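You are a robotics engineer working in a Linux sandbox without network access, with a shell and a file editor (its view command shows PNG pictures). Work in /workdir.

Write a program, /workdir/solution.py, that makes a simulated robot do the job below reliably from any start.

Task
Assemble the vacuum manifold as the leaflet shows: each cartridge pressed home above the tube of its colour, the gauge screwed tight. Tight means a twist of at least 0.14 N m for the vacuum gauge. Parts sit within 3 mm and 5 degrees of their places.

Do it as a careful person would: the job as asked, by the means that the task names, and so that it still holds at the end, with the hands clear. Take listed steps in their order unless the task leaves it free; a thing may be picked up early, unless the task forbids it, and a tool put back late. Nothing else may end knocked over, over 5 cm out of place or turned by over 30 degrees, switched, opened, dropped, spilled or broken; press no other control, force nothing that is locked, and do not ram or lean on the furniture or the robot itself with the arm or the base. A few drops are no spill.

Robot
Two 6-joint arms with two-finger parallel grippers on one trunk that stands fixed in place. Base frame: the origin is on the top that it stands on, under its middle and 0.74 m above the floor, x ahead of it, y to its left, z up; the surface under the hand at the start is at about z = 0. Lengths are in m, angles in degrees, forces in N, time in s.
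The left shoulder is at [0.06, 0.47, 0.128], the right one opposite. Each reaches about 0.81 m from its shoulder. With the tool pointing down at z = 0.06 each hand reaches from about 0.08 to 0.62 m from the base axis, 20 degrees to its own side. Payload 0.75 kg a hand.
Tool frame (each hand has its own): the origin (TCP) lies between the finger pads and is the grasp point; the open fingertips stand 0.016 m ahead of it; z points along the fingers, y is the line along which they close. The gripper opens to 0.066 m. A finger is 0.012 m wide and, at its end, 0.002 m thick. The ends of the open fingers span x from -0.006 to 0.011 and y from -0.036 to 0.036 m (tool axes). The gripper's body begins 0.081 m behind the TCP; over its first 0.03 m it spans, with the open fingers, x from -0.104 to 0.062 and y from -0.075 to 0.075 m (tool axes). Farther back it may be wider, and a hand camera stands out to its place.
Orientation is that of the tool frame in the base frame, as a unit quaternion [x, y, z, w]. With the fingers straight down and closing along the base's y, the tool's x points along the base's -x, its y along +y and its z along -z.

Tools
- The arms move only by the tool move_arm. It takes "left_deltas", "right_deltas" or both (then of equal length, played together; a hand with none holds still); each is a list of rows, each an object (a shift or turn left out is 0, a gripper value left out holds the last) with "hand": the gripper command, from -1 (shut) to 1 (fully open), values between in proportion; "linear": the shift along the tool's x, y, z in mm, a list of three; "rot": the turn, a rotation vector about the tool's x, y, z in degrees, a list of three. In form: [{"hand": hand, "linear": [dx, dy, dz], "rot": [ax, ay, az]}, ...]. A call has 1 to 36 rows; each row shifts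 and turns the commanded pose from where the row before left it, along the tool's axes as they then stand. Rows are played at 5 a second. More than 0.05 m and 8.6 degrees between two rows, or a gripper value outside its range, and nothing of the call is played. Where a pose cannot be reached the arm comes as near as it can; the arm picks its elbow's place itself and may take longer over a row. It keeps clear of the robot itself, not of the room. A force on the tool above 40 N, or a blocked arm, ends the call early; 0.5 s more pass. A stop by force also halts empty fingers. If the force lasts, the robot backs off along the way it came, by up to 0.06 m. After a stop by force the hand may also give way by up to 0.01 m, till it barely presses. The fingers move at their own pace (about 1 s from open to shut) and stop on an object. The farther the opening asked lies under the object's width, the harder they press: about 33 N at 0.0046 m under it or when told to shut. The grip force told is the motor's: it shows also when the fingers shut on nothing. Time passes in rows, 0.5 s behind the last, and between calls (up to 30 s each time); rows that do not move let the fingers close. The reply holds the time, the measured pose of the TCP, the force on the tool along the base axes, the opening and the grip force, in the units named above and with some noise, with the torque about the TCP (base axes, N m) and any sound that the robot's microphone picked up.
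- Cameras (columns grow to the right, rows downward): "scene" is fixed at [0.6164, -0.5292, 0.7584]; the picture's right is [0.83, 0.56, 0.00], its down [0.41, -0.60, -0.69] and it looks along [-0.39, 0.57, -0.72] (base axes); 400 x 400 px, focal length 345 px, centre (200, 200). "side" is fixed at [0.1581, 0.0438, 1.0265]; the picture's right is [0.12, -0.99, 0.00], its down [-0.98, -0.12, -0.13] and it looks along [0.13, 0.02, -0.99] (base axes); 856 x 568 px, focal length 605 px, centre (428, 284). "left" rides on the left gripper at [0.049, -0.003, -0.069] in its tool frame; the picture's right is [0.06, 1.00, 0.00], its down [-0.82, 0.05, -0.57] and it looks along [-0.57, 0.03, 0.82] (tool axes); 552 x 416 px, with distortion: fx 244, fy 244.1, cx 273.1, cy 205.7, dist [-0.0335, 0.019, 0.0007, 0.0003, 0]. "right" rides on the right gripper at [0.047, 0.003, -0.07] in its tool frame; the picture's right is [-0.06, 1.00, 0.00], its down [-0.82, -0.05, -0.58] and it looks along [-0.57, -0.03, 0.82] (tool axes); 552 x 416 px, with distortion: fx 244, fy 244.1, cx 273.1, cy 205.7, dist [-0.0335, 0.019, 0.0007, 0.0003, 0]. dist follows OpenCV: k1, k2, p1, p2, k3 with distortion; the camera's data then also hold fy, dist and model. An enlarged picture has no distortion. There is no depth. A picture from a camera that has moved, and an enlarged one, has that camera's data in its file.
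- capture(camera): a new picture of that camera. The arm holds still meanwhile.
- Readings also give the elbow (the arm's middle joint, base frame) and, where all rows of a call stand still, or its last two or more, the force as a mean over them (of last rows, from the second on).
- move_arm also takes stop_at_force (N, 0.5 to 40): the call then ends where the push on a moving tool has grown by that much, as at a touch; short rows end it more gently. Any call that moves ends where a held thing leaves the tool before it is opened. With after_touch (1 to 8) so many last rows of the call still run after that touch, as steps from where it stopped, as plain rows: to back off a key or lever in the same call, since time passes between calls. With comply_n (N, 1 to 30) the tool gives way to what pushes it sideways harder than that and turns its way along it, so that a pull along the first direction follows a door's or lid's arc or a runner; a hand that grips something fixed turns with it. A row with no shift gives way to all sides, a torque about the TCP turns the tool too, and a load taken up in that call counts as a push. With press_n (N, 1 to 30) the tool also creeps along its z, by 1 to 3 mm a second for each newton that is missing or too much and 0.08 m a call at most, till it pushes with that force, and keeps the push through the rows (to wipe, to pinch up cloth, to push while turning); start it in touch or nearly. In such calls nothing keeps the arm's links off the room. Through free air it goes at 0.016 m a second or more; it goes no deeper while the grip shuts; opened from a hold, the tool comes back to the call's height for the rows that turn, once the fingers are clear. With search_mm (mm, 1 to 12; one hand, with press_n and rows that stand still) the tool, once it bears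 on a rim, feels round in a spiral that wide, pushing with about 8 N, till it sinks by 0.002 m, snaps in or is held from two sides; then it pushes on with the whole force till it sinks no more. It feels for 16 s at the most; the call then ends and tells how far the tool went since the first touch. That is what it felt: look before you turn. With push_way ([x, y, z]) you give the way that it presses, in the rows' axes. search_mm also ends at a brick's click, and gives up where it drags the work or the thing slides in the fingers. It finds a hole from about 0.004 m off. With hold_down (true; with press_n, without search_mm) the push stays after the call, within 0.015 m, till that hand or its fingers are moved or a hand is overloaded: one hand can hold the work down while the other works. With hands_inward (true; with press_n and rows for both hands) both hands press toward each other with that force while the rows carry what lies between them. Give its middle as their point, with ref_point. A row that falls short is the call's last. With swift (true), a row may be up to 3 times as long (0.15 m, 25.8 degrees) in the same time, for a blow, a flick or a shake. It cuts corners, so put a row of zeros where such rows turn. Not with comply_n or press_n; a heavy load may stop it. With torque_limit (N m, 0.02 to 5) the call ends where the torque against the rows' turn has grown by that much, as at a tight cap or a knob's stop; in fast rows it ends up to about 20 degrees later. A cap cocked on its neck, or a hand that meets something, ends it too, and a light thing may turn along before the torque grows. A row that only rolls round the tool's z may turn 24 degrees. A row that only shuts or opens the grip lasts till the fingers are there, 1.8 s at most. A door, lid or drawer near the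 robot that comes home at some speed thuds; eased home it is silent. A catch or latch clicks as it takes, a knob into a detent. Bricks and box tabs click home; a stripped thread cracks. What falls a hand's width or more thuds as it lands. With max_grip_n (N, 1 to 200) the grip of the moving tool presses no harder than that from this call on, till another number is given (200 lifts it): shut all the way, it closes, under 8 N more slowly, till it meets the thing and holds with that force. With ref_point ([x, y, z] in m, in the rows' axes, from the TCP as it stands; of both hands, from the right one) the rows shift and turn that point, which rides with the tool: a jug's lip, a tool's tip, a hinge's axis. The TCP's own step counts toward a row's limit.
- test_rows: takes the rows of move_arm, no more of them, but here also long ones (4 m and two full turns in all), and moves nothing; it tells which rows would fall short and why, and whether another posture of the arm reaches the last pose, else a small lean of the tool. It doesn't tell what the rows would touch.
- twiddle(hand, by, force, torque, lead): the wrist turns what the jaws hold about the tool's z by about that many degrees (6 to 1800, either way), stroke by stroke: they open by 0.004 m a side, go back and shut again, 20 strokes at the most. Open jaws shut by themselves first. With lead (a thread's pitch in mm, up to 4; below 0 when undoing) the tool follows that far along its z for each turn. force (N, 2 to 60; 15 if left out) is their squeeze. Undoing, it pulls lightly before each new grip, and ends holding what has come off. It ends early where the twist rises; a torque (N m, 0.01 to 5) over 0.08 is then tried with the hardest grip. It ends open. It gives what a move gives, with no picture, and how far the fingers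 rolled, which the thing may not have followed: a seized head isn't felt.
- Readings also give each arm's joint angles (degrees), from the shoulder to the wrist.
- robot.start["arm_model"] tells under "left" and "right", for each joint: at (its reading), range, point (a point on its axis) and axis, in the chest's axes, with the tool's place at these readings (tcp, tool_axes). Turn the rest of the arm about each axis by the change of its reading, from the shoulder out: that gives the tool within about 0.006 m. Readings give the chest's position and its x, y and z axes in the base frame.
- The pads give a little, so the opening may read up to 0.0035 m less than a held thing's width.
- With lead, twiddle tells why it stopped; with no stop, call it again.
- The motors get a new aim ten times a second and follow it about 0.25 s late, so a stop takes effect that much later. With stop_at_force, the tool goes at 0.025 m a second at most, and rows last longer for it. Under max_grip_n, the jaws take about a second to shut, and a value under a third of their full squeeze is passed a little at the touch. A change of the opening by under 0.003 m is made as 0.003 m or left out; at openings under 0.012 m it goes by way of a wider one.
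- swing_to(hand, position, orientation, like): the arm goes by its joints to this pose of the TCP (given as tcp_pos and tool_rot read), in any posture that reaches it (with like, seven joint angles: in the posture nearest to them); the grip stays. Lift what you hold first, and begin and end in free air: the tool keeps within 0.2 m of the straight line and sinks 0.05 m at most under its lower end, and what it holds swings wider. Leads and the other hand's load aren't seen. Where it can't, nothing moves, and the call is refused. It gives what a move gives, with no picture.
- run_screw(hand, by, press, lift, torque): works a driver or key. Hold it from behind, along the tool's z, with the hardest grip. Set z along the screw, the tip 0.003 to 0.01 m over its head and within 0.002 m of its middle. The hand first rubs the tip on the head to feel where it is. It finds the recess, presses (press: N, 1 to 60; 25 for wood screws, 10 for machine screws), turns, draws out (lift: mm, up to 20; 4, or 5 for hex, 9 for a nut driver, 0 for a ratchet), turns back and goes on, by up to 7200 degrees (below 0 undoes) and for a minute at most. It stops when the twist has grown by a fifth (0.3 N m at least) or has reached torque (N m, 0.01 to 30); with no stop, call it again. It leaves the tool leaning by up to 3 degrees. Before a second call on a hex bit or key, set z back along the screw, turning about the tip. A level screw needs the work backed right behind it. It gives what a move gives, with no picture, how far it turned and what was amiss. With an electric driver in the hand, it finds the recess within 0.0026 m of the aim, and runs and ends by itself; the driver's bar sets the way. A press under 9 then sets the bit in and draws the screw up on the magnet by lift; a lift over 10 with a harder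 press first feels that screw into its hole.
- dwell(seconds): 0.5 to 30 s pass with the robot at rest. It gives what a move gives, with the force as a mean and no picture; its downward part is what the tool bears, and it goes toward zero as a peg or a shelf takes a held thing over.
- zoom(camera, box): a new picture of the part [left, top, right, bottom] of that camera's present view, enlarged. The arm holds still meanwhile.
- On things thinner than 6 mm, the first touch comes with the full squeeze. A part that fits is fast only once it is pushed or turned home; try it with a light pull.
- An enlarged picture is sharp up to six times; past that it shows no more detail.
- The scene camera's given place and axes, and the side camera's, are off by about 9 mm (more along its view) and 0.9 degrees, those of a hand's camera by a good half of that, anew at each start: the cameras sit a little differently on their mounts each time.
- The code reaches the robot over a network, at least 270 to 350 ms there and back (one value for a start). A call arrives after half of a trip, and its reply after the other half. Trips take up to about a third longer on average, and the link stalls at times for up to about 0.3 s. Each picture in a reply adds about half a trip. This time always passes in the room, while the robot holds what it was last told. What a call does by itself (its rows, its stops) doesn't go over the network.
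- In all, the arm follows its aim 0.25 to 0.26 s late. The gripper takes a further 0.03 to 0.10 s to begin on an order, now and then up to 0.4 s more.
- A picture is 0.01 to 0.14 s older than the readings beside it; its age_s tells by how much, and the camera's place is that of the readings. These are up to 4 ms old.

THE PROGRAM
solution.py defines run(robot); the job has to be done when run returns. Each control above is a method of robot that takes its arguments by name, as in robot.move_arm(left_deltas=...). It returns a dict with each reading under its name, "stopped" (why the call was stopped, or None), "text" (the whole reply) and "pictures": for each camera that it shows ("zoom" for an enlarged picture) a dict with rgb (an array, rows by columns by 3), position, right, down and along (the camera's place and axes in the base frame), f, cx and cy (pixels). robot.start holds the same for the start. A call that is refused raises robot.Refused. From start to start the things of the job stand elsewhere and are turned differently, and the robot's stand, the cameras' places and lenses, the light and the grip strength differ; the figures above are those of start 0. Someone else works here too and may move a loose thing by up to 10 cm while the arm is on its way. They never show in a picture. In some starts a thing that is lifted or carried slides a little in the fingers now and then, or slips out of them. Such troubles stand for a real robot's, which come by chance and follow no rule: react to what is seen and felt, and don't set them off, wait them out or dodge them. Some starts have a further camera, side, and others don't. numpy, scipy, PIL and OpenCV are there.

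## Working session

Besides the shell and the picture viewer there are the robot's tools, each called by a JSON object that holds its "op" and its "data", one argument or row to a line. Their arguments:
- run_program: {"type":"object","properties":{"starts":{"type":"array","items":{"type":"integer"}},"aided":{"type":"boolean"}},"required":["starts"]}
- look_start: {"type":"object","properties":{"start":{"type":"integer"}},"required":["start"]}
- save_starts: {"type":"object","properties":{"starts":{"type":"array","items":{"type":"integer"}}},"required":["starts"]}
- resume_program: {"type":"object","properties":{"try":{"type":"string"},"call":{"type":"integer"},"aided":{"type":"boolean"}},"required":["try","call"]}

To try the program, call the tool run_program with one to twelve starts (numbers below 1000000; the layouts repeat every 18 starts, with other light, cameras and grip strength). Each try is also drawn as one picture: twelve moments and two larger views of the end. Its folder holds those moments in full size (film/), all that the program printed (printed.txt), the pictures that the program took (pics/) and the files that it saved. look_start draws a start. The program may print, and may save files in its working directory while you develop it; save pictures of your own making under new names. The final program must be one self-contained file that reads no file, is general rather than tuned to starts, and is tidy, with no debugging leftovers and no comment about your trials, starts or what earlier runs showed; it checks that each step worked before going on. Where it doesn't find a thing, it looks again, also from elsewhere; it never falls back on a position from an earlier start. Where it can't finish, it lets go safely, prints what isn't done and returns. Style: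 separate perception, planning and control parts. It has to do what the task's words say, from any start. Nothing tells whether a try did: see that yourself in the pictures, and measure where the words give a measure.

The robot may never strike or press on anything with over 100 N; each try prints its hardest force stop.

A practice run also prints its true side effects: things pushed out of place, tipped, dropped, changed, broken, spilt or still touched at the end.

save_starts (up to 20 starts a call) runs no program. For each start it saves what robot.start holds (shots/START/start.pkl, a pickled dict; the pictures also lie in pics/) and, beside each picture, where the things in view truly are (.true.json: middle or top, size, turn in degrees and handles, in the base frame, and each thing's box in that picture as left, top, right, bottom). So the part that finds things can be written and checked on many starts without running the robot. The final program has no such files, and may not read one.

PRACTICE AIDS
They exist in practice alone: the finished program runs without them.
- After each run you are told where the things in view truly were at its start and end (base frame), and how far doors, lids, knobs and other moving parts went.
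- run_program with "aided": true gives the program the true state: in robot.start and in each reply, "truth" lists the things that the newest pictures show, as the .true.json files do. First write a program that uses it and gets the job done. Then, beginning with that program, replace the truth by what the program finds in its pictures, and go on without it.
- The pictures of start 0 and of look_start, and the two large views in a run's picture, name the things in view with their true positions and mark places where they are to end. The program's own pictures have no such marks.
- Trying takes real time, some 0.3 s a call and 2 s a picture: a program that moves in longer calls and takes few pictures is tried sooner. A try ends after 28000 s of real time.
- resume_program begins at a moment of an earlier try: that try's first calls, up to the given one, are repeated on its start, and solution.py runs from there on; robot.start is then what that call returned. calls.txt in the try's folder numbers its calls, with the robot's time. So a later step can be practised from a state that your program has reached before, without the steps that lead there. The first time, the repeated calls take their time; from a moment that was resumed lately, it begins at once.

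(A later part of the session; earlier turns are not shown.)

```bash
cd /workdir && wc -l src/*.py dev/*.py && cat src/a_geometry.py src/b_shapes.py
```

```text
   171 src/a_geometry.py
   212 src/b_shapes.py
   271 src/c_vision.py
   242 src/d_world.py
   185 src/e_eyes.py
   110 src/f_planning.py
    93 src/h_control.py
    68 src/i_job.py
     3 dev/build.py
    66 dev/calib_main.py
    80 dev/calib_main2.py
    19 dev/common.py
    46 dev/exp_stiff.py
    41 dev/faces.py
   135 dev/fit0.py
    21 dev/harness.py
     7 dev/lay.py
    14 dev/main_survey.py
    50 dev/replay.py
    11 dev/t1.py
    14 dev/t10.py
     5 dev/t11.py
     9 dev/t12.py
     6 dev/t13.py
     6 dev/t14.py
    57 dev/t15.py
    15 dev/t16.py
    30 dev/t17.py
    14 dev/t18.py
    20 dev/t2.py
    28 dev/t3.py
     9 dev/t4.py
     5 dev/t5.py
    18 dev/t6.py
    24 dev/t7.py
    20 dev/t8.py
    11 dev/t9.py
     4 dev/u1.py
    22 dev/u10.py
    11 dev/u11.py
    24 dev/u12.py
    18 dev/u13.py
    24 dev/u14.py
    20 dev/u2.py
    24 dev/u3.py
     7 dev/u4.py
    20 dev/u5.py
    40 dev/u6.py
    15 dev/u7.py
     8 dev/u8.py
    49 dev/u9.py
  2422 total
import functools
import itertools
import operator

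import cv2
import numpy as np
from scipy.linalg import cho_factor, cho_solve, eigvalsh
from scipy.spatial.distance import cdist
from scipy.spatial.transform import Rotation

MM = 1e-3
DEG = np.pi / 180
EX, EY, EZ = np.eye(3)


# =============================================================================
# Geometry: rigid poses are 4 x 4 matrices, lengths are in m, angles in radians
# =============================================================================

def unit(v):
    v = np.asarray(v, float)
    return v / np.maximum(np.linalg.norm(v, axis=-1, keepdims=True), 1e-12)


def wrap(angle):
    return (angle + np.pi) % (2 * np.pi) - np.pi


def crossing(v):
    """The matrix that takes the cross product with v."""
    return np.array([[0, -v[2], v[1]], [v[2], 0, -v[0]], [-v[1], v[0], 0]])


def rotation(vector):
    return cv2.Rodrigues(np.asarray(vector, float))[0]


def rotation_vector(matrix):
    return Rotation.from_matrix(matrix).as_rotvec()


def pose(position=(0, 0, 0), axes=None):
    T = np.eye(4)
    T[:3, 3] = position
    if axes is not None:
        T[:3, :3] = axes
    return T


def turn(vector):
    return pose(axes=rotation(vector))


def flat_pose(x, y, yaw, z=0.0):
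    return pose((x, y, z), rotation(EZ * yaw))


def yaw_of(T):
    return np.arctan2(T[1, 0], T[0, 0])


def inverse(T):
    return pose(-T[:3, :3].T @ T[:3, 3], T[:3, :3].T)


def apply(T, points):
    return np.asarray(points, float) @ T[:3, :3].T + T[:3, 3]


def shifted(T, shift):
    """T moved by a vector that is given in the outer frame."""
    return pose(T[:3, 3] + shift, T[:3, :3])


def step(twist):
    """The pose of a small step: three shifts and a rotation vector."""
    return pose(twist[:3], rotation(twist[3:]))


def twist_of(T):
    return np.r_[T[:3, 3], rotation_vector(T[:3, :3])]


def between(A, B, share):
    """The pose that lies the given share of the way from A to B."""
    return A @ step(twist_of(inverse(A) @ B) * share)


def apart(A, B):
    """Distance and angle between two poses."""
    d = twist_of(inverse(A) @ B)
    return np.linalg.norm(d[:3]), np.linalg.norm(d[3:])


def angle_between(a, b):
    return np.arccos(np.clip(unit(a) @ unit(b), -1, 1))


def aligning(a, b):
    """The smallest rotation that takes direction a to direction b."""
    return rotation(unit(np.cross(a, b)) * angle_between(a, b))


def tool_down(position, yaw, lean=0.0):
    """A tool pose with the fingers down and the tool's x at this yaw. A lean lowers the camera's side."""
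    return pose(position, rotation(EZ * yaw) @ np.diag([1, -1, -1]) @ rotation(-EY * lean))


class Kinematics:
    """One arm: a waist, a shoulder and an elbow, then a wrist whose three axes meet."""

    JOINTS = [0, 1, 3, 4, 5, 6]

    def __init__(self, model, chest):
        pick = lambda key: np.array(model[key], float)[self.JOINTS]
        at, axes, points = pick("at") * DEG, unit(pick("axis")), pick("point") + chest
        self.limits = pick("range") * DEG
        self.signs = np.where([1, 0, 0, 1, 0, 1], np.sign(axes[0, 2]), 1.0)
        self.shoulder = points[1]
        upper = points[2] - points[1]
        self.upper = np.linalg.norm(upper)
        outward = np.cross(axes[1], EZ)
        self.crook = np.arctan2(upper @ outward, upper[2]) - at[1]
        self.fore = np.linalg.norm(points[4] - points[2])
        self.hand = np.linalg.norm(np.array(model["tcp"]) + chest - points[4])

    def chain(self, q):
        """The tool's pose, and each joint's axis and a point on it."""
        R, axes, frames = np.eye(3), [], []
        for axis, sign, angle in zip((EZ, EY, EY, EZ, EY, EZ), self.signs, q):
            axes.append(R @ axis * sign)
            R = R @ rotation(axis * sign * angle)
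            frames.append(R)
        elbow = self.shoulder + frames[1] @ [np.sin(self.crook), 0, np.cos(self.crook)] * self.upper
        wrist = elbow + frames[2][:, 2] * self.fore
        points = np.array([self.shoulder, self.shoulder, elbow, wrist, wrist, wrist])
        return pose(wrist + R[:, 2] * self.hand, R), np.array(axes), points

    def forward(self, q):
        return self.chain(q)[0]

    def jacobian(self, q):
        """The TCP's shift and turn (base axes) for each joint's turn."""
        T, axes, points = self.chain(q)
        return np.hstack([np.cross(axes, T[:3, 3] - points), axes]).T

    def gravity(self, q):
        """The torque that the arm's own weight puts on each joint, in N m."""
        T, axes, points = self.chain(q)
        masses = ((points[1:3].mean(0), 0.8, 2), (points[2:4].mean(0), 0.7, 3), (apply(T, (-0.01, 0, -0.12)), 0.8, 6))
        levers = axes[:, 0] * -points[:, 1] + axes[:, 1] * points[:, 0]
        return sum(-9.81 * mass * (axes[:, 0] * c[1] - axes[:, 1] * c[0] + levers) * (np.arange(6) < borne_by)
                   for c, mass, borne_by in masses)

    def solve(self, T):
        """The joint angles for this pose with the elbow up and the wrist bent forwards, or None."""
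        reach = T[:3, 3] - T[:3, 2] * self.hand - self.shoulder
        span = np.linalg.norm(reach)
        if not abs(self.upper - self.fore) + 0.02 < span < self.upper + self.fore:
            return None
        corner = lambda a, b, c: np.arccos((a * a + b * b - c * c) / (2 * a * b))
        waist = np.arctan2(reach[1], reach[0])
        upper = np.arctan2(np.hypot(*reach[:2]), reach[2]) - corner(self.upper, span, self.fore)
        fore = upper + np.pi - corner(self.upper, self.fore, span)
        W = (rotation(EZ * waist) @ rotation(EY * fore)).T @ T[:3, :3]
        wrist = np.arctan2(W[1, 2], W[0, 2]), np.arccos(min(W[2, 2], 1)), np.arctan2(W[2, 1], -W[2, 0])
        return np.array([waist, upper - self.crook, fore - upper + self.crook, *wrist]) * self.signs

    def room(self, q):
        """How far the joints are from the nearest end of their range."""
        return min((q - self.limits[:, 0]).min(), (self.limits[:, 1] - q).min())


# =============================================================================
# Shapes: the things of the job as boxes and round rods (sizes in mm, z up from the foot)
# =============================================================================

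# ANY may have any colour, VAGUE has no edge to go by, and GLASS hides nothing.
TABLE, WHITE, GREY, BLACK, DARK, WOOD, BRASS, RED, YELLOW, BLUE, ANY, VAGUE, GLASS = range(13)


class Solids:
    """Boxes and round rods, each with a frame at its middle, half sizes and a colour."""

    def __init__(self, frames, halves, rounds, colours):
        self.frames, self.halves, self.rounds, self.colours = frames, halves, rounds, colours

    def fields(self):
        return self.frames, self.halves, self.rounds, self.colours

    def __len__(self):
        return len(self.frames)

    def __add__(self, other):
        return Solids(*(np.concatenate(pair) for pair in zip(self.fields(), other.fields())))

    def __getitem__(self, chosen):
        return Solids(*(field[chosen] for field in self.fields()))

    def placed(self, T):
        return Solids(T @ self.frames, self.halves, self.rounds, self.colours)

    def painted(self, colour):
        return Solids(self.frames, self.halves, self.rounds, np.full(len(self), colour))

    def corners(self):
        signs = np.array(list(itertools.product((-1, 1), repeat=3)))
        return np.vstack([apply(T, signs * half) for T, half in zip(self.frames, self.halves)])

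    def local(self, points):
        return (points[None] - self.frames[:, None, :3, 3]) @ self.frames[:, :3, :3]

    def distances(self, points):
        """The signed distance of each point from the nearest solid."""
        p = np.abs(self.local(points))
        p[self.rounds, :, 0] = np.hypot(p[self.rounds, :, 0], p[self.rounds, :, 1])
        p[self.rounds, :, 1] = -1
        x, y, z = (p - self.halves[:, None]).transpose(2, 0, 1)
        outside = np.sqrt(np.maximum(x, 0) ** 2 + np.maximum(y, 0) ** 2 + np.maximum(z, 0) ** 2)
        return (outside + np.minimum(np.maximum(np.maximum(x, y), z), 0)).min(0)

    def cast(self, eye, targets):
        """For rays from the eye to the targets: the share of the way to the first hit, the solid
        that is hit, and the normal there (zero on a rod's round side)."""
        o = self.local(eye[None])
        d = (targets - eye)[None] @ self.frames[:, :3, :3] + 1e-12
        middle, half = -o / d, np.abs(self.halves[:, None] / d)
        near, far = middle - half, middle + half
        r = self.rounds
        a, b = (d[r, :, :2] ** 2).sum(2), (d[r, :, :2] * o[r, :, :2]).sum(2)
        square = b * b - a * ((o[r, :, :2] ** 2).sum(2) - self.halves[r, :1] ** 2)
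        root = np.where(square > 0, np.sqrt(np.abs(square)), -a)
        near[r, :, 0] = near[r, :, 1] = (-b - root) / a
        far[r, :, 0] = far[r, :, 1] = (-b + root) / a
        enter = np.maximum(np.maximum(near[..., 0], near[..., 1]), near[..., 2])
        leave = np.minimum(np.minimum(far[..., 0], far[..., 1]), far[..., 2])
        enter[(enter >= leave) | (enter <= 0)] = np.inf
        index, rays = enter.argmin(0), np.arange(len(targets))
        axis = near[index, rays].argmax(1)
        normal = -np.sign(d[index, rays, axis])[:, None] * self.frames[index, :3, axis]
        return enter[index, rays], index, normal * ~(r[index] & (axis < 2))[:, None]

    def edges(self, eye, spacing):
        """Points along all edges and along the rods' outlines as seen from the eye, with tangents."""
        found = []
        for T, half, is_round in zip(self.frames, self.halves, self.rounds):
            if is_round:
                count = max(14, int(2 * np.pi * half[0] / spacing))
                angles = np.arange(count) * 2 * np.pi / count
                ring = np.column_stack([np.cos(angles), np.sin(angles), np.zeros(count)])
                ends = (1, -1) if half[2] > 0.1 * MM else (1,)
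                pieces = [(ring * half[0] + EZ * half[2] * s, np.cross(EZ, ring)) for s in ends]
                x, y, _ = apply(inverse(T), eye)
                spread = np.arccos(min(1, half[0] / max(np.hypot(x, y), 1e-9)))
                for angle in np.arctan2(y, x) + np.array([spread, -spread]):
                    side = half[0] * np.array([np.cos(angle), np.sin(angle), 0])
                    pieces.append(segment(side - EZ * half[2], side + EZ * half[2], spacing))
            else:
                pieces = []
                for axis, s, t in itertools.product(range(3), (1, -1), (1, -1)):
                    end = half * np.roll([1, s, t], axis)
                    pieces.append(segment(end * np.roll([-1, 1, 1], axis), end, spacing))
            found += [(apply(T, points), tangents @ T[:3, :3].T) for points, tangents in pieces]
        return np.vstack([p for p, _ in found]), np.vstack([t for _, t in found])


def segment(a, b, spacing):
    count = int(np.linalg.norm(b - a) / spacing + 0.3)
    shares = (np.arange(count)[:, None] + 0.5) / max(count, 1)
    return a + (b - a) * shares, np.tile(unit(b - a), (count, 1))


def box(x, y, z, colour, is_round=False):
    """x, y and z are (from, to), or a half size about zero."""
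    ends = np.array([(-s, s) if np.isscalar(s) else s for s in (x, y, z)], float) * MM
    return Solids(pose(ends.mean(1))[None], np.diff(ends).T / 2, np.array([is_round]), np.array([colour]))


def rod(x, y, radius, z, colour):
    return box((x - radius, x + radius), (y - radius, y + radius), z, colour, True)


def disc(x, y, radius, z, colour=ANY):
    """A round mark on a top face, such as the mouth of a hole."""
    return rod(x, y, radius, (z - 0.02, z + 0.02), colour)


def joined(parts):
    return functools.reduce(operator.add, parts)


PLACES = {RED: -68, YELLOW: -34, BLUE: 0}
STAND_SLOTS = [(-80, -30), (-30, -30), (20, -30)]
SOCKET_X = 70

TABLE_AREA = np.array([[-0.04, -0.60], [0.76, 0.60]])
TABLE_TOP = box(2000, 2000, (-30, 0), TABLE)
POLE = rod(0, 0, 55, (0, 40), DARK) + rod(0, 0, 22, (40, 1000), DARK)
TANK = joined([
    box(108.2, 42.3, (3.5, 4.2), BLACK),
    box(100, (23.5, 29), (4.5, 106), GLASS), box(100, (-29, -23.5), (4.5, 106), GLASS),
    box((94.5, 100), 29, (4.5, 106), GLASS), box((-100, -94.5), 29, (4.5, 106), GLASS),
    (rod(0, 0, 9.2, (100, 108), BRASS) + rod(0, 0, 4.2, (108, 129.5), BRASS)).placed(
        pose((0, 0, 36 * MM), rotation(EY * 90 * DEG)))])
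RACK = joined([
    box(92.5, 21.5, (44.5, 47.5), GREY), box(92.5, 21.5, (0, 3), ANY), box((-88, 17), 20, (3, 17), ANY),
    box((88, 92), 21, (3, 44.5), ANY), box((-92, -88), 21, (3, 44.5), ANY), box((22, 52), 4, (47.5, 83), GREY),
    *(disc(x, 0, 8.5, 47.5) for x in PLACES.values())])
LID = joined([
    box(100, 29, (8, 18), WHITE), box(94, 23, (0, 8), ANY),
    rod(SOCKET_X, 0, 9.3, (18, 32), BRASS), disc(SOCKET_X, 0, 6.1, 32),
    *(rod(x, 0, 7.2, (18, 30.5), BLACK) for x in PLACES.values())])
STAND = joined([box(110, 55, (0, 32), WOOD), *(disc(x, -y, 8.3, 32) for x, y in STAND_SLOTS)])
GAUGE = joined([rod(0, 0, 21, (19, 38), BLACK), disc(0, 0, 19.3, 38, WHITE), rod(0, 0, 5, (0, 19), BRASS)])
LEAFLET = joined([
    box(210.5, (0, 0.1), (4, 303), WHITE).placed(pose((0, -97.5 * MM, 0), rotation(EX * -28.8 * DEG))),
    box(200, (0, 1), (0, 265), ANY).placed(pose((0, 96 * MM, 0), rotation(EX * 10 * DEG)))])


def tube_shape(colour):
    return joined([rod(0, 0, 8, (0, 42), GLASS), rod(0, 0, 8, (42, 74.5), colour),
                   rod(0, 0, 8, (74.5, 75), WHITE), disc(0, 0, 6.6, 75)])


def cartridge_shape(colour):
    return joined([rod(0, 0, 1.9, (0, 7.8), WHITE), rod(0, 0, 7.75, (7.8, 10.3), VAGUE),
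                   rod(0, 0, 7.75, (10.3, 34.3), WHITE), rod(0, 0, 7.8, (34.3, 66.7), colour),
                   rod(0, 0, 7.75, (66.7, 68.8), WHITE), rod(0, 0, 10.6, (68.8, 71), WHITE), disc(0, 0, 6.5, 71)])


# The hand in its tool frame. A finger tapers to its tip; the pad's middle lies a little off the TCP.

PAD_X, TIP_Z, FULL_GAP = 3.4 * MM, 16 * MM, 66 * MM


def finger_section(back, gap):
    """A finger's extent in x and y, and its z, this far behind the tip."""
    return ((-1.45 * MM - 0.273 * back, 8.5 * MM + 0.218 * back),
            (gap / 2 + 0.052 * back, gap / 2 + 0.85 * MM + 0.385 * back), TIP_Z - back)


def finger_hulls(gap, margin):
    """The corners of convex bodies that hold the fingers."""
    grow = np.array([-margin, margin])
    blade = [(x, y, z + margin) for xs, ys, z in (finger_section(back, gap) for back in (0, 0.06))
             for x in xs + grow for y in ys + grow]
    root = box((-24, 32), (gap / MM / 2 + 2, gap / MM / 2 + 30), (-64, -42), DARK).corners()
    return [np.array(body) * [1, side, 1] for body in (blade, root) for side in (1, -1)]


def spheres(points, radius):
    return np.column_stack([points, np.full(len(points), radius)])


def row_of_spheres(a, b, radius, count):
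    return spheres(np.linspace(a, b, count), radius)


HAND_BODY = MM * np.vstack([
    row_of_spheres((-10, -66, -90), (-10, 66, -90), 22, 7), row_of_spheres((20, -66, -90), (20, 66, -90), 22, 7),
    row_of_spheres((53, 0, -83), (30, 0, -100), 22, 2), row_of_spheres((0, 0, -125), (0, 0, -165), 48, 2),
    row_of_spheres((-88, -10, -116), (-88, 10, -116), 40, 2), row_of_spheres((-50, 0, -125), (-50, 0, -125), 30, 1)])


@functools.lru_cache(64)
def hand_spheres(gap):
    """Spheres (x, y, z, radius) that stand for the hand: bare points on the blades, then its body."""
    blade = [(x, y, z, 0) for back in np.array([0, 5, 10, 16, 22, 28, 35, 42, 50]) * MM
             for xs, ys, z in [finger_section(back, gap)] for x in np.linspace(*xs, 3) for y in ys]
    root = row_of_spheres((-14 * MM, gap / 2 + 0.016, -0.054), (20 * MM, gap / 2 + 0.016, -0.054), 0.018, 3)
    finger = np.vstack([blade, root])
    return np.vstack([finger, finger * [1, -1, 1, 1], HAND_BODY])


def arm_spheres(joints):
    """Spheres that stand for an arm's foot and links, given a point on each joint."""
    shoulder, elbow, wrist = joints[1:4]
    return np.vstack([spheres([shoulder - 0.05 * EZ], 0.1), row_of_spheres(shoulder, elbow, 0.045, 6),
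                      row_of_spheres(elbow, wrist, 0.045, 7)])


def placed_spheres(T, balls):
    return np.column_stack([apply(T, balls[:, :3]), balls[:, 3]])
```

```bash
cd /workdir && cat src/d_world.py src/e_eyes.py
```

```text
# =============================================================================
# Perception, part 2: one estimate of the arms' errors and of all things' places
#
# Whatever is seen hangs on a chain of links from the table, and so does each camera. The
# links' unknowns are fitted to all sightings at once, so every picture also calibrates its arm.
# =============================================================================

def spread_of(shift, angle):
    """Six spreads from a shift in mm and an angle in degrees, each one number or three."""
    return np.r_[np.broadcast_to(shift, 3) * MM, np.broadcast_to(angle, 3) * DEG]


class Unknown:
    """Numbers that are fitted to the pictures, each expected near zero within its spread."""

    def __init__(self, spread):
        self.spread = np.asarray(spread, float)
        self.value = np.zeros(len(self.spread))


class Placement(Unknown):
    """A pose in a parent's frame that may be off along the parent's axes and about a pivot."""

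    def __init__(self, T, spread, pivot=None):
        super().__init__(spread)
        self.T, self.pivot = T, T[:3, 3] if pivot is None else pivot

    def local(self):
        R = rotation(self.value[3:])
        return pose(self.pivot + self.value[:3] + R @ (self.T[:3, 3] - self.pivot), R @ self.T[:3, :3])

    def extend(self, parent, slopes):
        slopes[self] = slope = np.zeros((6, 6))
        slope[:3, :3] = slope[3:, 3:] = parent[:3, :3]
        slope[:3, 3:] = crossing(apply(parent, self.pivot + self.value[:3])) @ parent[:3, :3]
        return parent @ self.local()


class Posture:
    """A hand's arm at one reading of its joints."""

    def __init__(self, hand, reading):
        self.hand, self.reading, self.terms = hand, reading, hand.error_terms(reading)

    def joints(self):
        return self.reading + self.terms @ self.hand.errors.value

    def extend(self, parent, slopes):
        T, axes, points = self.hand.kinematics.chain(self.joints())
        slopes[self.hand.errors] = np.hstack([np.cross(points, axes), axes]).T @ self.terms
        return T


def follow(chain):
    """The pose at a chain's end, and how each unknown moves it (as a twist about the origin)."""
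    T, slopes = np.eye(4), {}
    for link in chain:
        T = link.extend(T, slopes)
    return T, slopes


def relate(viewer, target):
    """A target's pose in a viewer's frame, and how each unknown twists it in its own frame."""
    (A, viewer_slopes), (B, slopes) = viewer, target
    into = np.kron(np.eye(2), B[:3, :3].T)
    into[:3, 3:] = -B[:3, :3].T @ crossing(B[:3, 3])
    return inverse(A) @ B, {unknown: into @ (slopes.get(unknown, 0) - viewer_slopes.get(unknown, 0))
                            for unknown in {**slopes, **viewer_slopes}}


class Hand:
    """What is known of one arm and its hand: the joints' errors, the camera's mount, the present state.
    What the joints' errors leave unexplained is a wobble that holds only near the present posture."""

    def __init__(self, name, start):
        self.name = name
        self.kinematics = Kinematics(start["arm_model"][name], np.array(start["chest position"]))
        self.errors = Unknown(np.array([1.5, 0.8, 0.8, 3, 2, 2.2, 0.06, 0.06, 0.6, 0.4]) * DEG)
        self.mount = Placement(inverse(tool_pose(start, name)) @ camera_pose(start["pictures"][name]),
                               spread_of((4, 4, 6), 0.35))
        self.lens = View(start["pictures"][name])
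        self.table_rgb = None
        self.gap = start[name + "_finger_gap"]
        self.posture = Posture(self, self.kinematics.solve(tool_pose(start, name)))
        self.wobbles = ()

    def error_terms(self, reading):
        """How the errors turn the joints: an offset for each, and some give under the arm's weight."""
        return np.hstack([np.eye(6), np.diag(self.kinematics.gravity(reading))[:, 1:5]])

    def reading_for(self, joints):
        return joints - self.error_terms(joints) @ self.errors.value

    def add_wobble(self):
        self.wobbles += (Placement(np.eye(4), spread_of(0.3, 0.08) if self.wobbles else spread_of(0.7, 0.2)),)

    def wobble(self):
        return follow(self.wobbles)[0]

    def chain(self):
        return self.posture, *self.wobbles

    def joints(self):
        return self.posture.joints()

    def pose(self):
        return self.kinematics.forward(self.joints()) @ self.wobble()

    def spheres(self):
        T, _, joints = self.kinematics.chain(self.joints())
        return np.vstack([arm_spheres(joints), placed_spheres(T, hand_spheres(round(self.gap, 3)))])


def tool_pose(reply, name):
    return pose(reply[name + "_tcp_pos"], Rotation.from_quat(reply[name + "_tool_rot"]).as_matrix())


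def camera_pose(picture):
    axes = np.column_stack([picture["right"], picture["down"], picture["along"]])
    return pose(picture["position"], Rotation.from_matrix(axes).as_matrix())


class Thing:
    """A thing of the job. Its parent is the table (None), another thing or a hand."""

    def __init__(self, name, shape, rests=(np.eye(4),), grasps=(), is_round=False, exactness=1.0):
        self.name, self.shape, self.rests, self.grasps = name, shape, rests, grasps
        self.is_round, self.exactness = is_round, exactness
        self.middle = (shape.corners().min(0) + shape.corners().max(0)) / 2
        self.parent = self.placement = None

    def known(self):
        return self.placement is not None and (not isinstance(self.parent, Thing) or self.parent.known())

    def chain(self):
        return (*(self.parent.chain() if self.parent else ()), self.placement)

    def pose(self):
        return (self.parent.pose() if self.parent else np.eye(4)) @ self.placement.local()

    def solids(self):
        return self.shape.placed(self.pose())

    def rides_on(self, other):
        return self is other or isinstance(self.parent, Thing) and self.parent.rides_on(other)

    def put(self, parent, local, spread, pivot=None):
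        self.parent = parent
        self.placement = Placement(local, spread, apply(local, self.middle) if pivot is None else pivot)


class Sighting:
    """A fit between two chains. No fit is trusted beyond what the shapes' sizes are good for."""

    def __init__(self, camera, target, fit, exactness=1.0):
        self.camera, self.target, self.T = camera, target, fit.T
        soften = np.linalg.inv(np.eye(6) + fit.information * (spread_of(0.15, 0.1) / exactness) ** 2)
        self.information = soften @ fit.information
        self.middle = np.linalg.solve(self.information + np.diag(spread_of(50, 50) ** -2), soften @ fit.pull)

    def miss(self, T):
        return twist_of(inverse(self.T) @ T) - self.middle


class World:
    """The things, the hands and the fit over all sightings. The newest sightings are weighed anew
    at every step; older ones are folded into fixed normal equations."""

    RECENT = 50

    def __init__(self, hands, things):
        self.hands, self.things = hands, things
        self.sightings, self.columns, self.factor = [], {}, None
        self.normal, self.pull = np.zeros((0, 0)), np.zeros(0)

    def solids(self, *left_out):
        """The table and all on it, but for these things, what rides on them and what is held."""
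        return joined([TABLE_TOP, POLE] + [
            thing.solids() for thing in self.things
            if thing.known() and thing.parent not in self.hands and not any(map(thing.rides_on, left_out))])

    def held_by(self, hand):
        return next((thing for thing in self.things if thing.parent is hand and thing.known()), None)

    def expect(self, camera, target):
        """The pose of one chain's end as seen from another's, and its covariance."""
        T, slopes = relate(follow(camera), follow(target))
        covariance = np.diag(spread_of(0.05, 0.02) ** 2)
        fitted = np.zeros((6, len(self.pull)))
        for unknown, slope in slopes.items():
            slope = slope * unknown.spread
            if unknown in self.columns:
                fitted[:, self.columns[unknown]] = slope
            else:
                covariance += slope @ slope.T
        return T, covariance + (fitted @ cho_solve(self.factor, fitted.T, check_finite=False) if self.factor else 0)

    def surprise(self, sighting):
        """How many spreads a sighting lies from what was expected."""
        T, covariance = self.expect(sighting.camera, sighting.target)
        miss, information = sighting.miss(T), sighting.information
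        return np.sqrt(abs(miss @ np.linalg.solve(np.eye(6) + information @ covariance, information @ miss)))

    def add(self, sighting):
        for unknown in {**follow(sighting.camera)[1], **follow(sighting.target)[1]}:
            if unknown not in self.columns:
                size, count = len(self.pull), len(unknown.value)
                self.columns[unknown] = np.arange(size, size + count)
                self.normal, self.pull = np.pad(self.normal, (0, count)), np.pad(self.pull, (0, count))
                self.normal[size:, size:] = np.eye(count)
        self.sightings.append(sighting)
        if len(self.sightings) > self.RECENT:
            self.enter([self.sightings.pop(0)], self.normal, self.pull)
        for attempt in range(5):
            if self.improve(trusted=sighting if attempt == 0 else None) < 1 * DEG:
                break

    def enter(self, sightings, normal, pull, trusted=None):
        """Adds sightings to normal equations, in units of the spreads; those that disagree lose weight."""
        ends = functools.cache(follow)
        for sighting in sightings:
            T, slopes = relate(ends(sighting.camera), ends(sighting.target))
            slope = np.hstack([slope * unknown.spread for unknown, slope in slopes.items()])
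            columns = np.concatenate([self.columns[unknown] for unknown in slopes])
            miss = sighting.miss(T)
            weight = 1 if sighting is trusted else 1 / (1 + miss @ sighting.information @ miss / 16)
            weighted = weight * slope.T @ sighting.information
            normal[np.ix_(columns, columns)] += weighted @ slope
            pull[columns] += weighted @ (sum(slope @ unknown.value for unknown, slope in slopes.items()) - miss)

    def improve(self, trusted):
        """One Gauss-Newton step. Gives the largest change."""
        normal, pull = self.normal.copy(), self.pull.copy()
        self.enter(self.sightings, normal, pull, trusted)
        self.factor = cho_factor(normal, overwrite_a=True, check_finite=False)
        values, largest = cho_solve(self.factor, pull, check_finite=False), 0
        for unknown, columns in self.columns.items():
            value = values[columns] * unknown.spread
            unknown.value, largest = value, max(largest, np.abs(value - unknown.value).max())
        return largest


# =============================================================================
# Perception, part 3: taking pictures and finding the things in them
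# =============================================================================

class Shot:
    """A hand camera's picture with the chain that the camera hung on."""

    def __init__(self, hand, view):
        self.hand, self.view, self.camera = hand, view, (*hand.chain(), hand.mount)
        self.seen = set()

    def pose(self):
        return follow(self.camera)[0]


class Eyes:
    GOOD_FIT = 0.5

    def __init__(self, robot, world):
        self.robot, self.world, self.rng = robot, world, np.random.default_rng(0)
        self.finger_fits = []

    def shoot(self, hand, close_on=()):
        """Takes a picture, enlarged around the given things where that pays."""
        window = self.window(hand, close_on) if close_on else None
        if window:
            picture = self.robot.zoom(camera=hand.name, box=window)["pictures"]["zoom"]
        else:
            picture = self.robot.capture(camera=hand.name)["pictures"][hand.name]
        hand.posture = Posture(hand, hand.kinematics.solve(camera_pose(picture) @ inverse(hand.mount.T)))
        hand.add_wobble()
        shot = Shot(hand, View(picture))
        self.balance(shot)
        if not window and hand.gap > 0.05 and not self.world.held_by(hand):
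            self.see_fingers(shot)
        self.cover_robot(shot.view, hand, shot.pose())
        return shot

    def window(self, hand, things):
        camera = inverse(hand.pose() @ hand.mount.local())
        corners = apply(camera, np.vstack([thing.solids().corners() for thing in things]))
        pixels, size = hand.lens.project(corners), hand.lens.size
        low, high = np.clip(pixels.min(0) - 15, 0, size), np.clip(pixels.max(0) + 15, 0, size)
        finest = hand.lens.focal * 0.25 * MM / np.median(np.linalg.norm(corners, axis=1))
        half = max(*((high - low) / size), finest, 1 / 6) * size / 2
        middle = np.clip((low + high) / 2, half, size - half)
        return np.r_[middle - half, middle + half].astype(int).tolist() if half[0] < 0.4 * size[0] else None

    def balance(self, shot):
        """Judges all colours against the table's, taken from the greenest pixels where it should show."""
        view, camera, hand = shot.view, shot.pose(), shot.hand
        pixels = (np.mgrid[0.02:1:0.03, 0.02:1:0.03].reshape(2, -1).T * view.size)
        targets = apply(camera, view.rays(pixels))
        reach, index, _ = self.world.solids().cast(camera[:3, 3], targets)
        spots = (camera[:3, 3] + (targets - camera[:3, 3]) * np.minimum(reach, 9)[:, None])[:, :2]
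        rgb = view.soft[view.nearest(pixels)] + 1
        rgb = rgb[(index == 0) & ((spots > TABLE_AREA[0]) & (spots < TABLE_AREA[1])).all(1)
                  & (rgb[:, 1] > 0.4 * np.percentile(rgb[:, 1], 80))]
        if len(rgb) > 30 or hand.table_rgb is None:
            greenness = rgb[:, 1] / rgb[:, 0]
            table = np.median(rgb[greenness >= np.percentile(greenness, 70)], 0)
            for _ in range(3):
                alike = (np.abs(colour_features(rgb, table)) < (0.05, 0.08, 0.6)).all(1)
                table = np.median(rgb[alike], 0) if alike.any() else table
            hand.table_rgb = table
        view.classify(hand.table_rgb)

    def cover_robot(self, view, hand, camera):
        for hull in finger_hulls(hand.gap, 1.2 * MM):
            view.cover(apply(inverse(hand.mount.local()), hull))
        for other in self.world.hands:
            if other is not hand:
                view.cover_spheres(placed_spheres(inverse(camera), other.spheres()))

    def see_fingers(self, shot):
        """The open fingertips show how the camera sits on the hand."""
        if self.finger_fits.count(shot.hand) < 3:
            guess, covariance = self.world.expect((shot.hand.mount,), ())
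            fit = fit_shape(shot.view, lambda T: finger_outline(shot.hand.gap, inverse(T)[:3, 3]),
                            guess, covariance, self.rng)
            if fit and fit.quality > 0.7:
                self.world.add(Sighting((shot.hand.mount,), (), fit))
                self.finger_fits.append(shot.hand)

    def outliner(self, view, thing, at):
        """A function that gives the thing's outline for a pose in the camera, were the thing at `at`."""
        here = thing.pose() if thing.known() else None
        others = [self.world.solids(thing).placed(inverse(at))]
        for other in self.world.things:
            if other is not thing and other.known():
                if other.rides_on(thing):
                    others.append(other.solids().placed(inverse(here)))
                elif other.parent in self.world.hands:
                    others.append(other.solids().placed(inverse(at)))
        return lambda T: outline_of(thing.shape, joined(others), inverse(T)[:3, 3], at[2, :3], 1 / view.focal)

    def track(self, shot, thing):
        """Fits a known thing near where it is expected. True if it is there."""
        if thing not in shot.seen and thing.known():
            guess, covariance = self.world.expect(shot.camera, thing.chain())
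            if self.share_in_view(shot, thing, guess) == 0:
                return False
            doubt = np.sqrt(np.trace(covariance[:3, :3]))
            if doubt > 0.012 and thing.parent is None:
                yaws = np.arange(-15, 16, 3) * DEG
                fits = self.fits_on_table(shot, thing, thing.pose(), 0.015 + 2 * doubt, yaws, keep=1)
            else:
                fits = [fit_shape(shot.view, self.outliner(shot.view, thing, thing.pose()),
                                  guess, covariance, self.rng)]
            for fit in fits:
                if fit and fit.quality > self.GOOD_FIT:
                    sighting = Sighting(shot.camera, thing.chain(), fit, thing.exactness)
                    if self.world.surprise(sighting) < 6:
                        self.world.add(sighting)
                        shot.seen.add(thing)
        return thing in shot.seen

    def share_in_view(self, shot, thing, T):
        corners = apply(T, thing.shape[thing.shape.colours != GLASS].corners())
        return (shot.view.shows(shot.view.project(corners)) & (corners[:, 2] > 0.01)).mean()

    def fits_on_table(self, shot, thing, rest, radius, yaws, keep):
        """Fits from the best places of a scan, the best first."""
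        camera, fits = shot.pose(), []
        middle = apply(rest, thing.middle)[:2]
        for place in scan(shot.view, camera, thing.shape, shifted(rest, -np.r_[middle, 0]), middle, radius, yaws, keep):
            guess, covariance = self.world.expect(shot.camera, (Placement(place, FREE_ON_TABLE),))
            sight, up = unit(inverse(guess)[:3, 3]), place[2, :3]
            pinned = np.zeros((6, 6))
            pinned[:3, :3] = (np.eye(3) - np.outer(sight, sight)) / (3 * MM) ** 2
            pinned[3:, 3:] = np.outer(up, up) / (4 * DEG) ** 2
            fits.append(fit_shape(shot.view, self.outliner(shot.view, thing, place), guess,
                                  np.linalg.inv(np.linalg.inv(covariance) + pinned), self.rng))
        return sorted(filter(None, fits), key=lambda fit: -fit.quality)

    def hues(self, shot, band, others):
        """How much of a round band is seen to be of each marking colour, from 0 to 1."""
        camera, (radius, _, half) = shot.pose(), band.halves[0]
        grid = np.mgrid[-0.5:0.6:0.5, -0.5:0.6:0.5, -0.8:0.9:0.2].reshape(3, -1).T
        points = apply(band.frames[0], grid * (radius, radius, half))
        _, index, normal = (band + others[others.colours != GLASS]).cast(camera[:3, 3], points)
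        pixels = shot.view.project(apply(inverse(camera), points))
        seen = (index == 0) & ~normal.any(1) & shot.view.shows(pixels)
        return {colour: (shot.view.like(colour, pixels) * seen).mean() for colour in PLACES}

    def is_plausible(self, shot, thing, fit):
        """Whether a fit shows the thing whole, in free space and with its own marking colour."""
        if fit.quality < self.GOOD_FIT or self.share_in_view(shot, thing, fit.T) < 0.8 * thing.exactness:
            return False
        T, others = shot.pose() @ fit.T, self.world.solids(thing)
        if others[1:].distances(apply(T, [thing.middle]))[0] < 4 * MM:
            return False
        band = thing.shape[np.isin(thing.shape.colours, list(PLACES))].placed(T)
        hues = self.hues(shot, band, others) if len(band) else None
        return not hues or hues[band.colours[0]] >= max(0.15, *hues.values())

    def discover(self, shot, thing):
        """Searches the whole table for a thing. True if it is found beyond doubt."""
        middle = np.r_[TABLE_AREA.mean(0), 0]
        yaws = np.arange(0, 360, 10 if thing.is_round else 5) * DEG
        fits = [(fit, rest) for rest in thing.rests
                for fit in self.fits_on_table(shot, thing, shifted(rest, middle), 1.0, yaws, keep=3)]
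        good = [(fit, rest) for fit, rest in fits if self.is_plausible(shot, thing, fit)]
        if not good:
            return False
        best, rest = max(good, key=lambda pair: pair[0].quality)
        for fit, _ in good if thing.is_round else fits:
            distance, angle = apart(fit.T, best.T)
            if (distance > 0.015 or not thing.is_round and angle > 20 * DEG) and fit.quality > best.quality - 0.06:
                return False
        thing.put(None, settled(shot.pose() @ best.T, rest), FREE_ON_TABLE)
        self.world.add(Sighting(shot.camera, thing.chain(), best, thing.exactness))
        shot.seen.add(thing)
        return True


FREE_ON_TABLE = spread_of((100, 100, 0.3), (0.15, 0.15, 30))


def settled(T, rest):
    """The pose nearest to T in which a thing rests on the table in the given way."""
    D = T @ inverse(rest)
    return flat_pose(*D[:2, 3], np.arctan2(D[1, 0] - D[0, 1], D[0, 0] + D[1, 1])) @ rest
```

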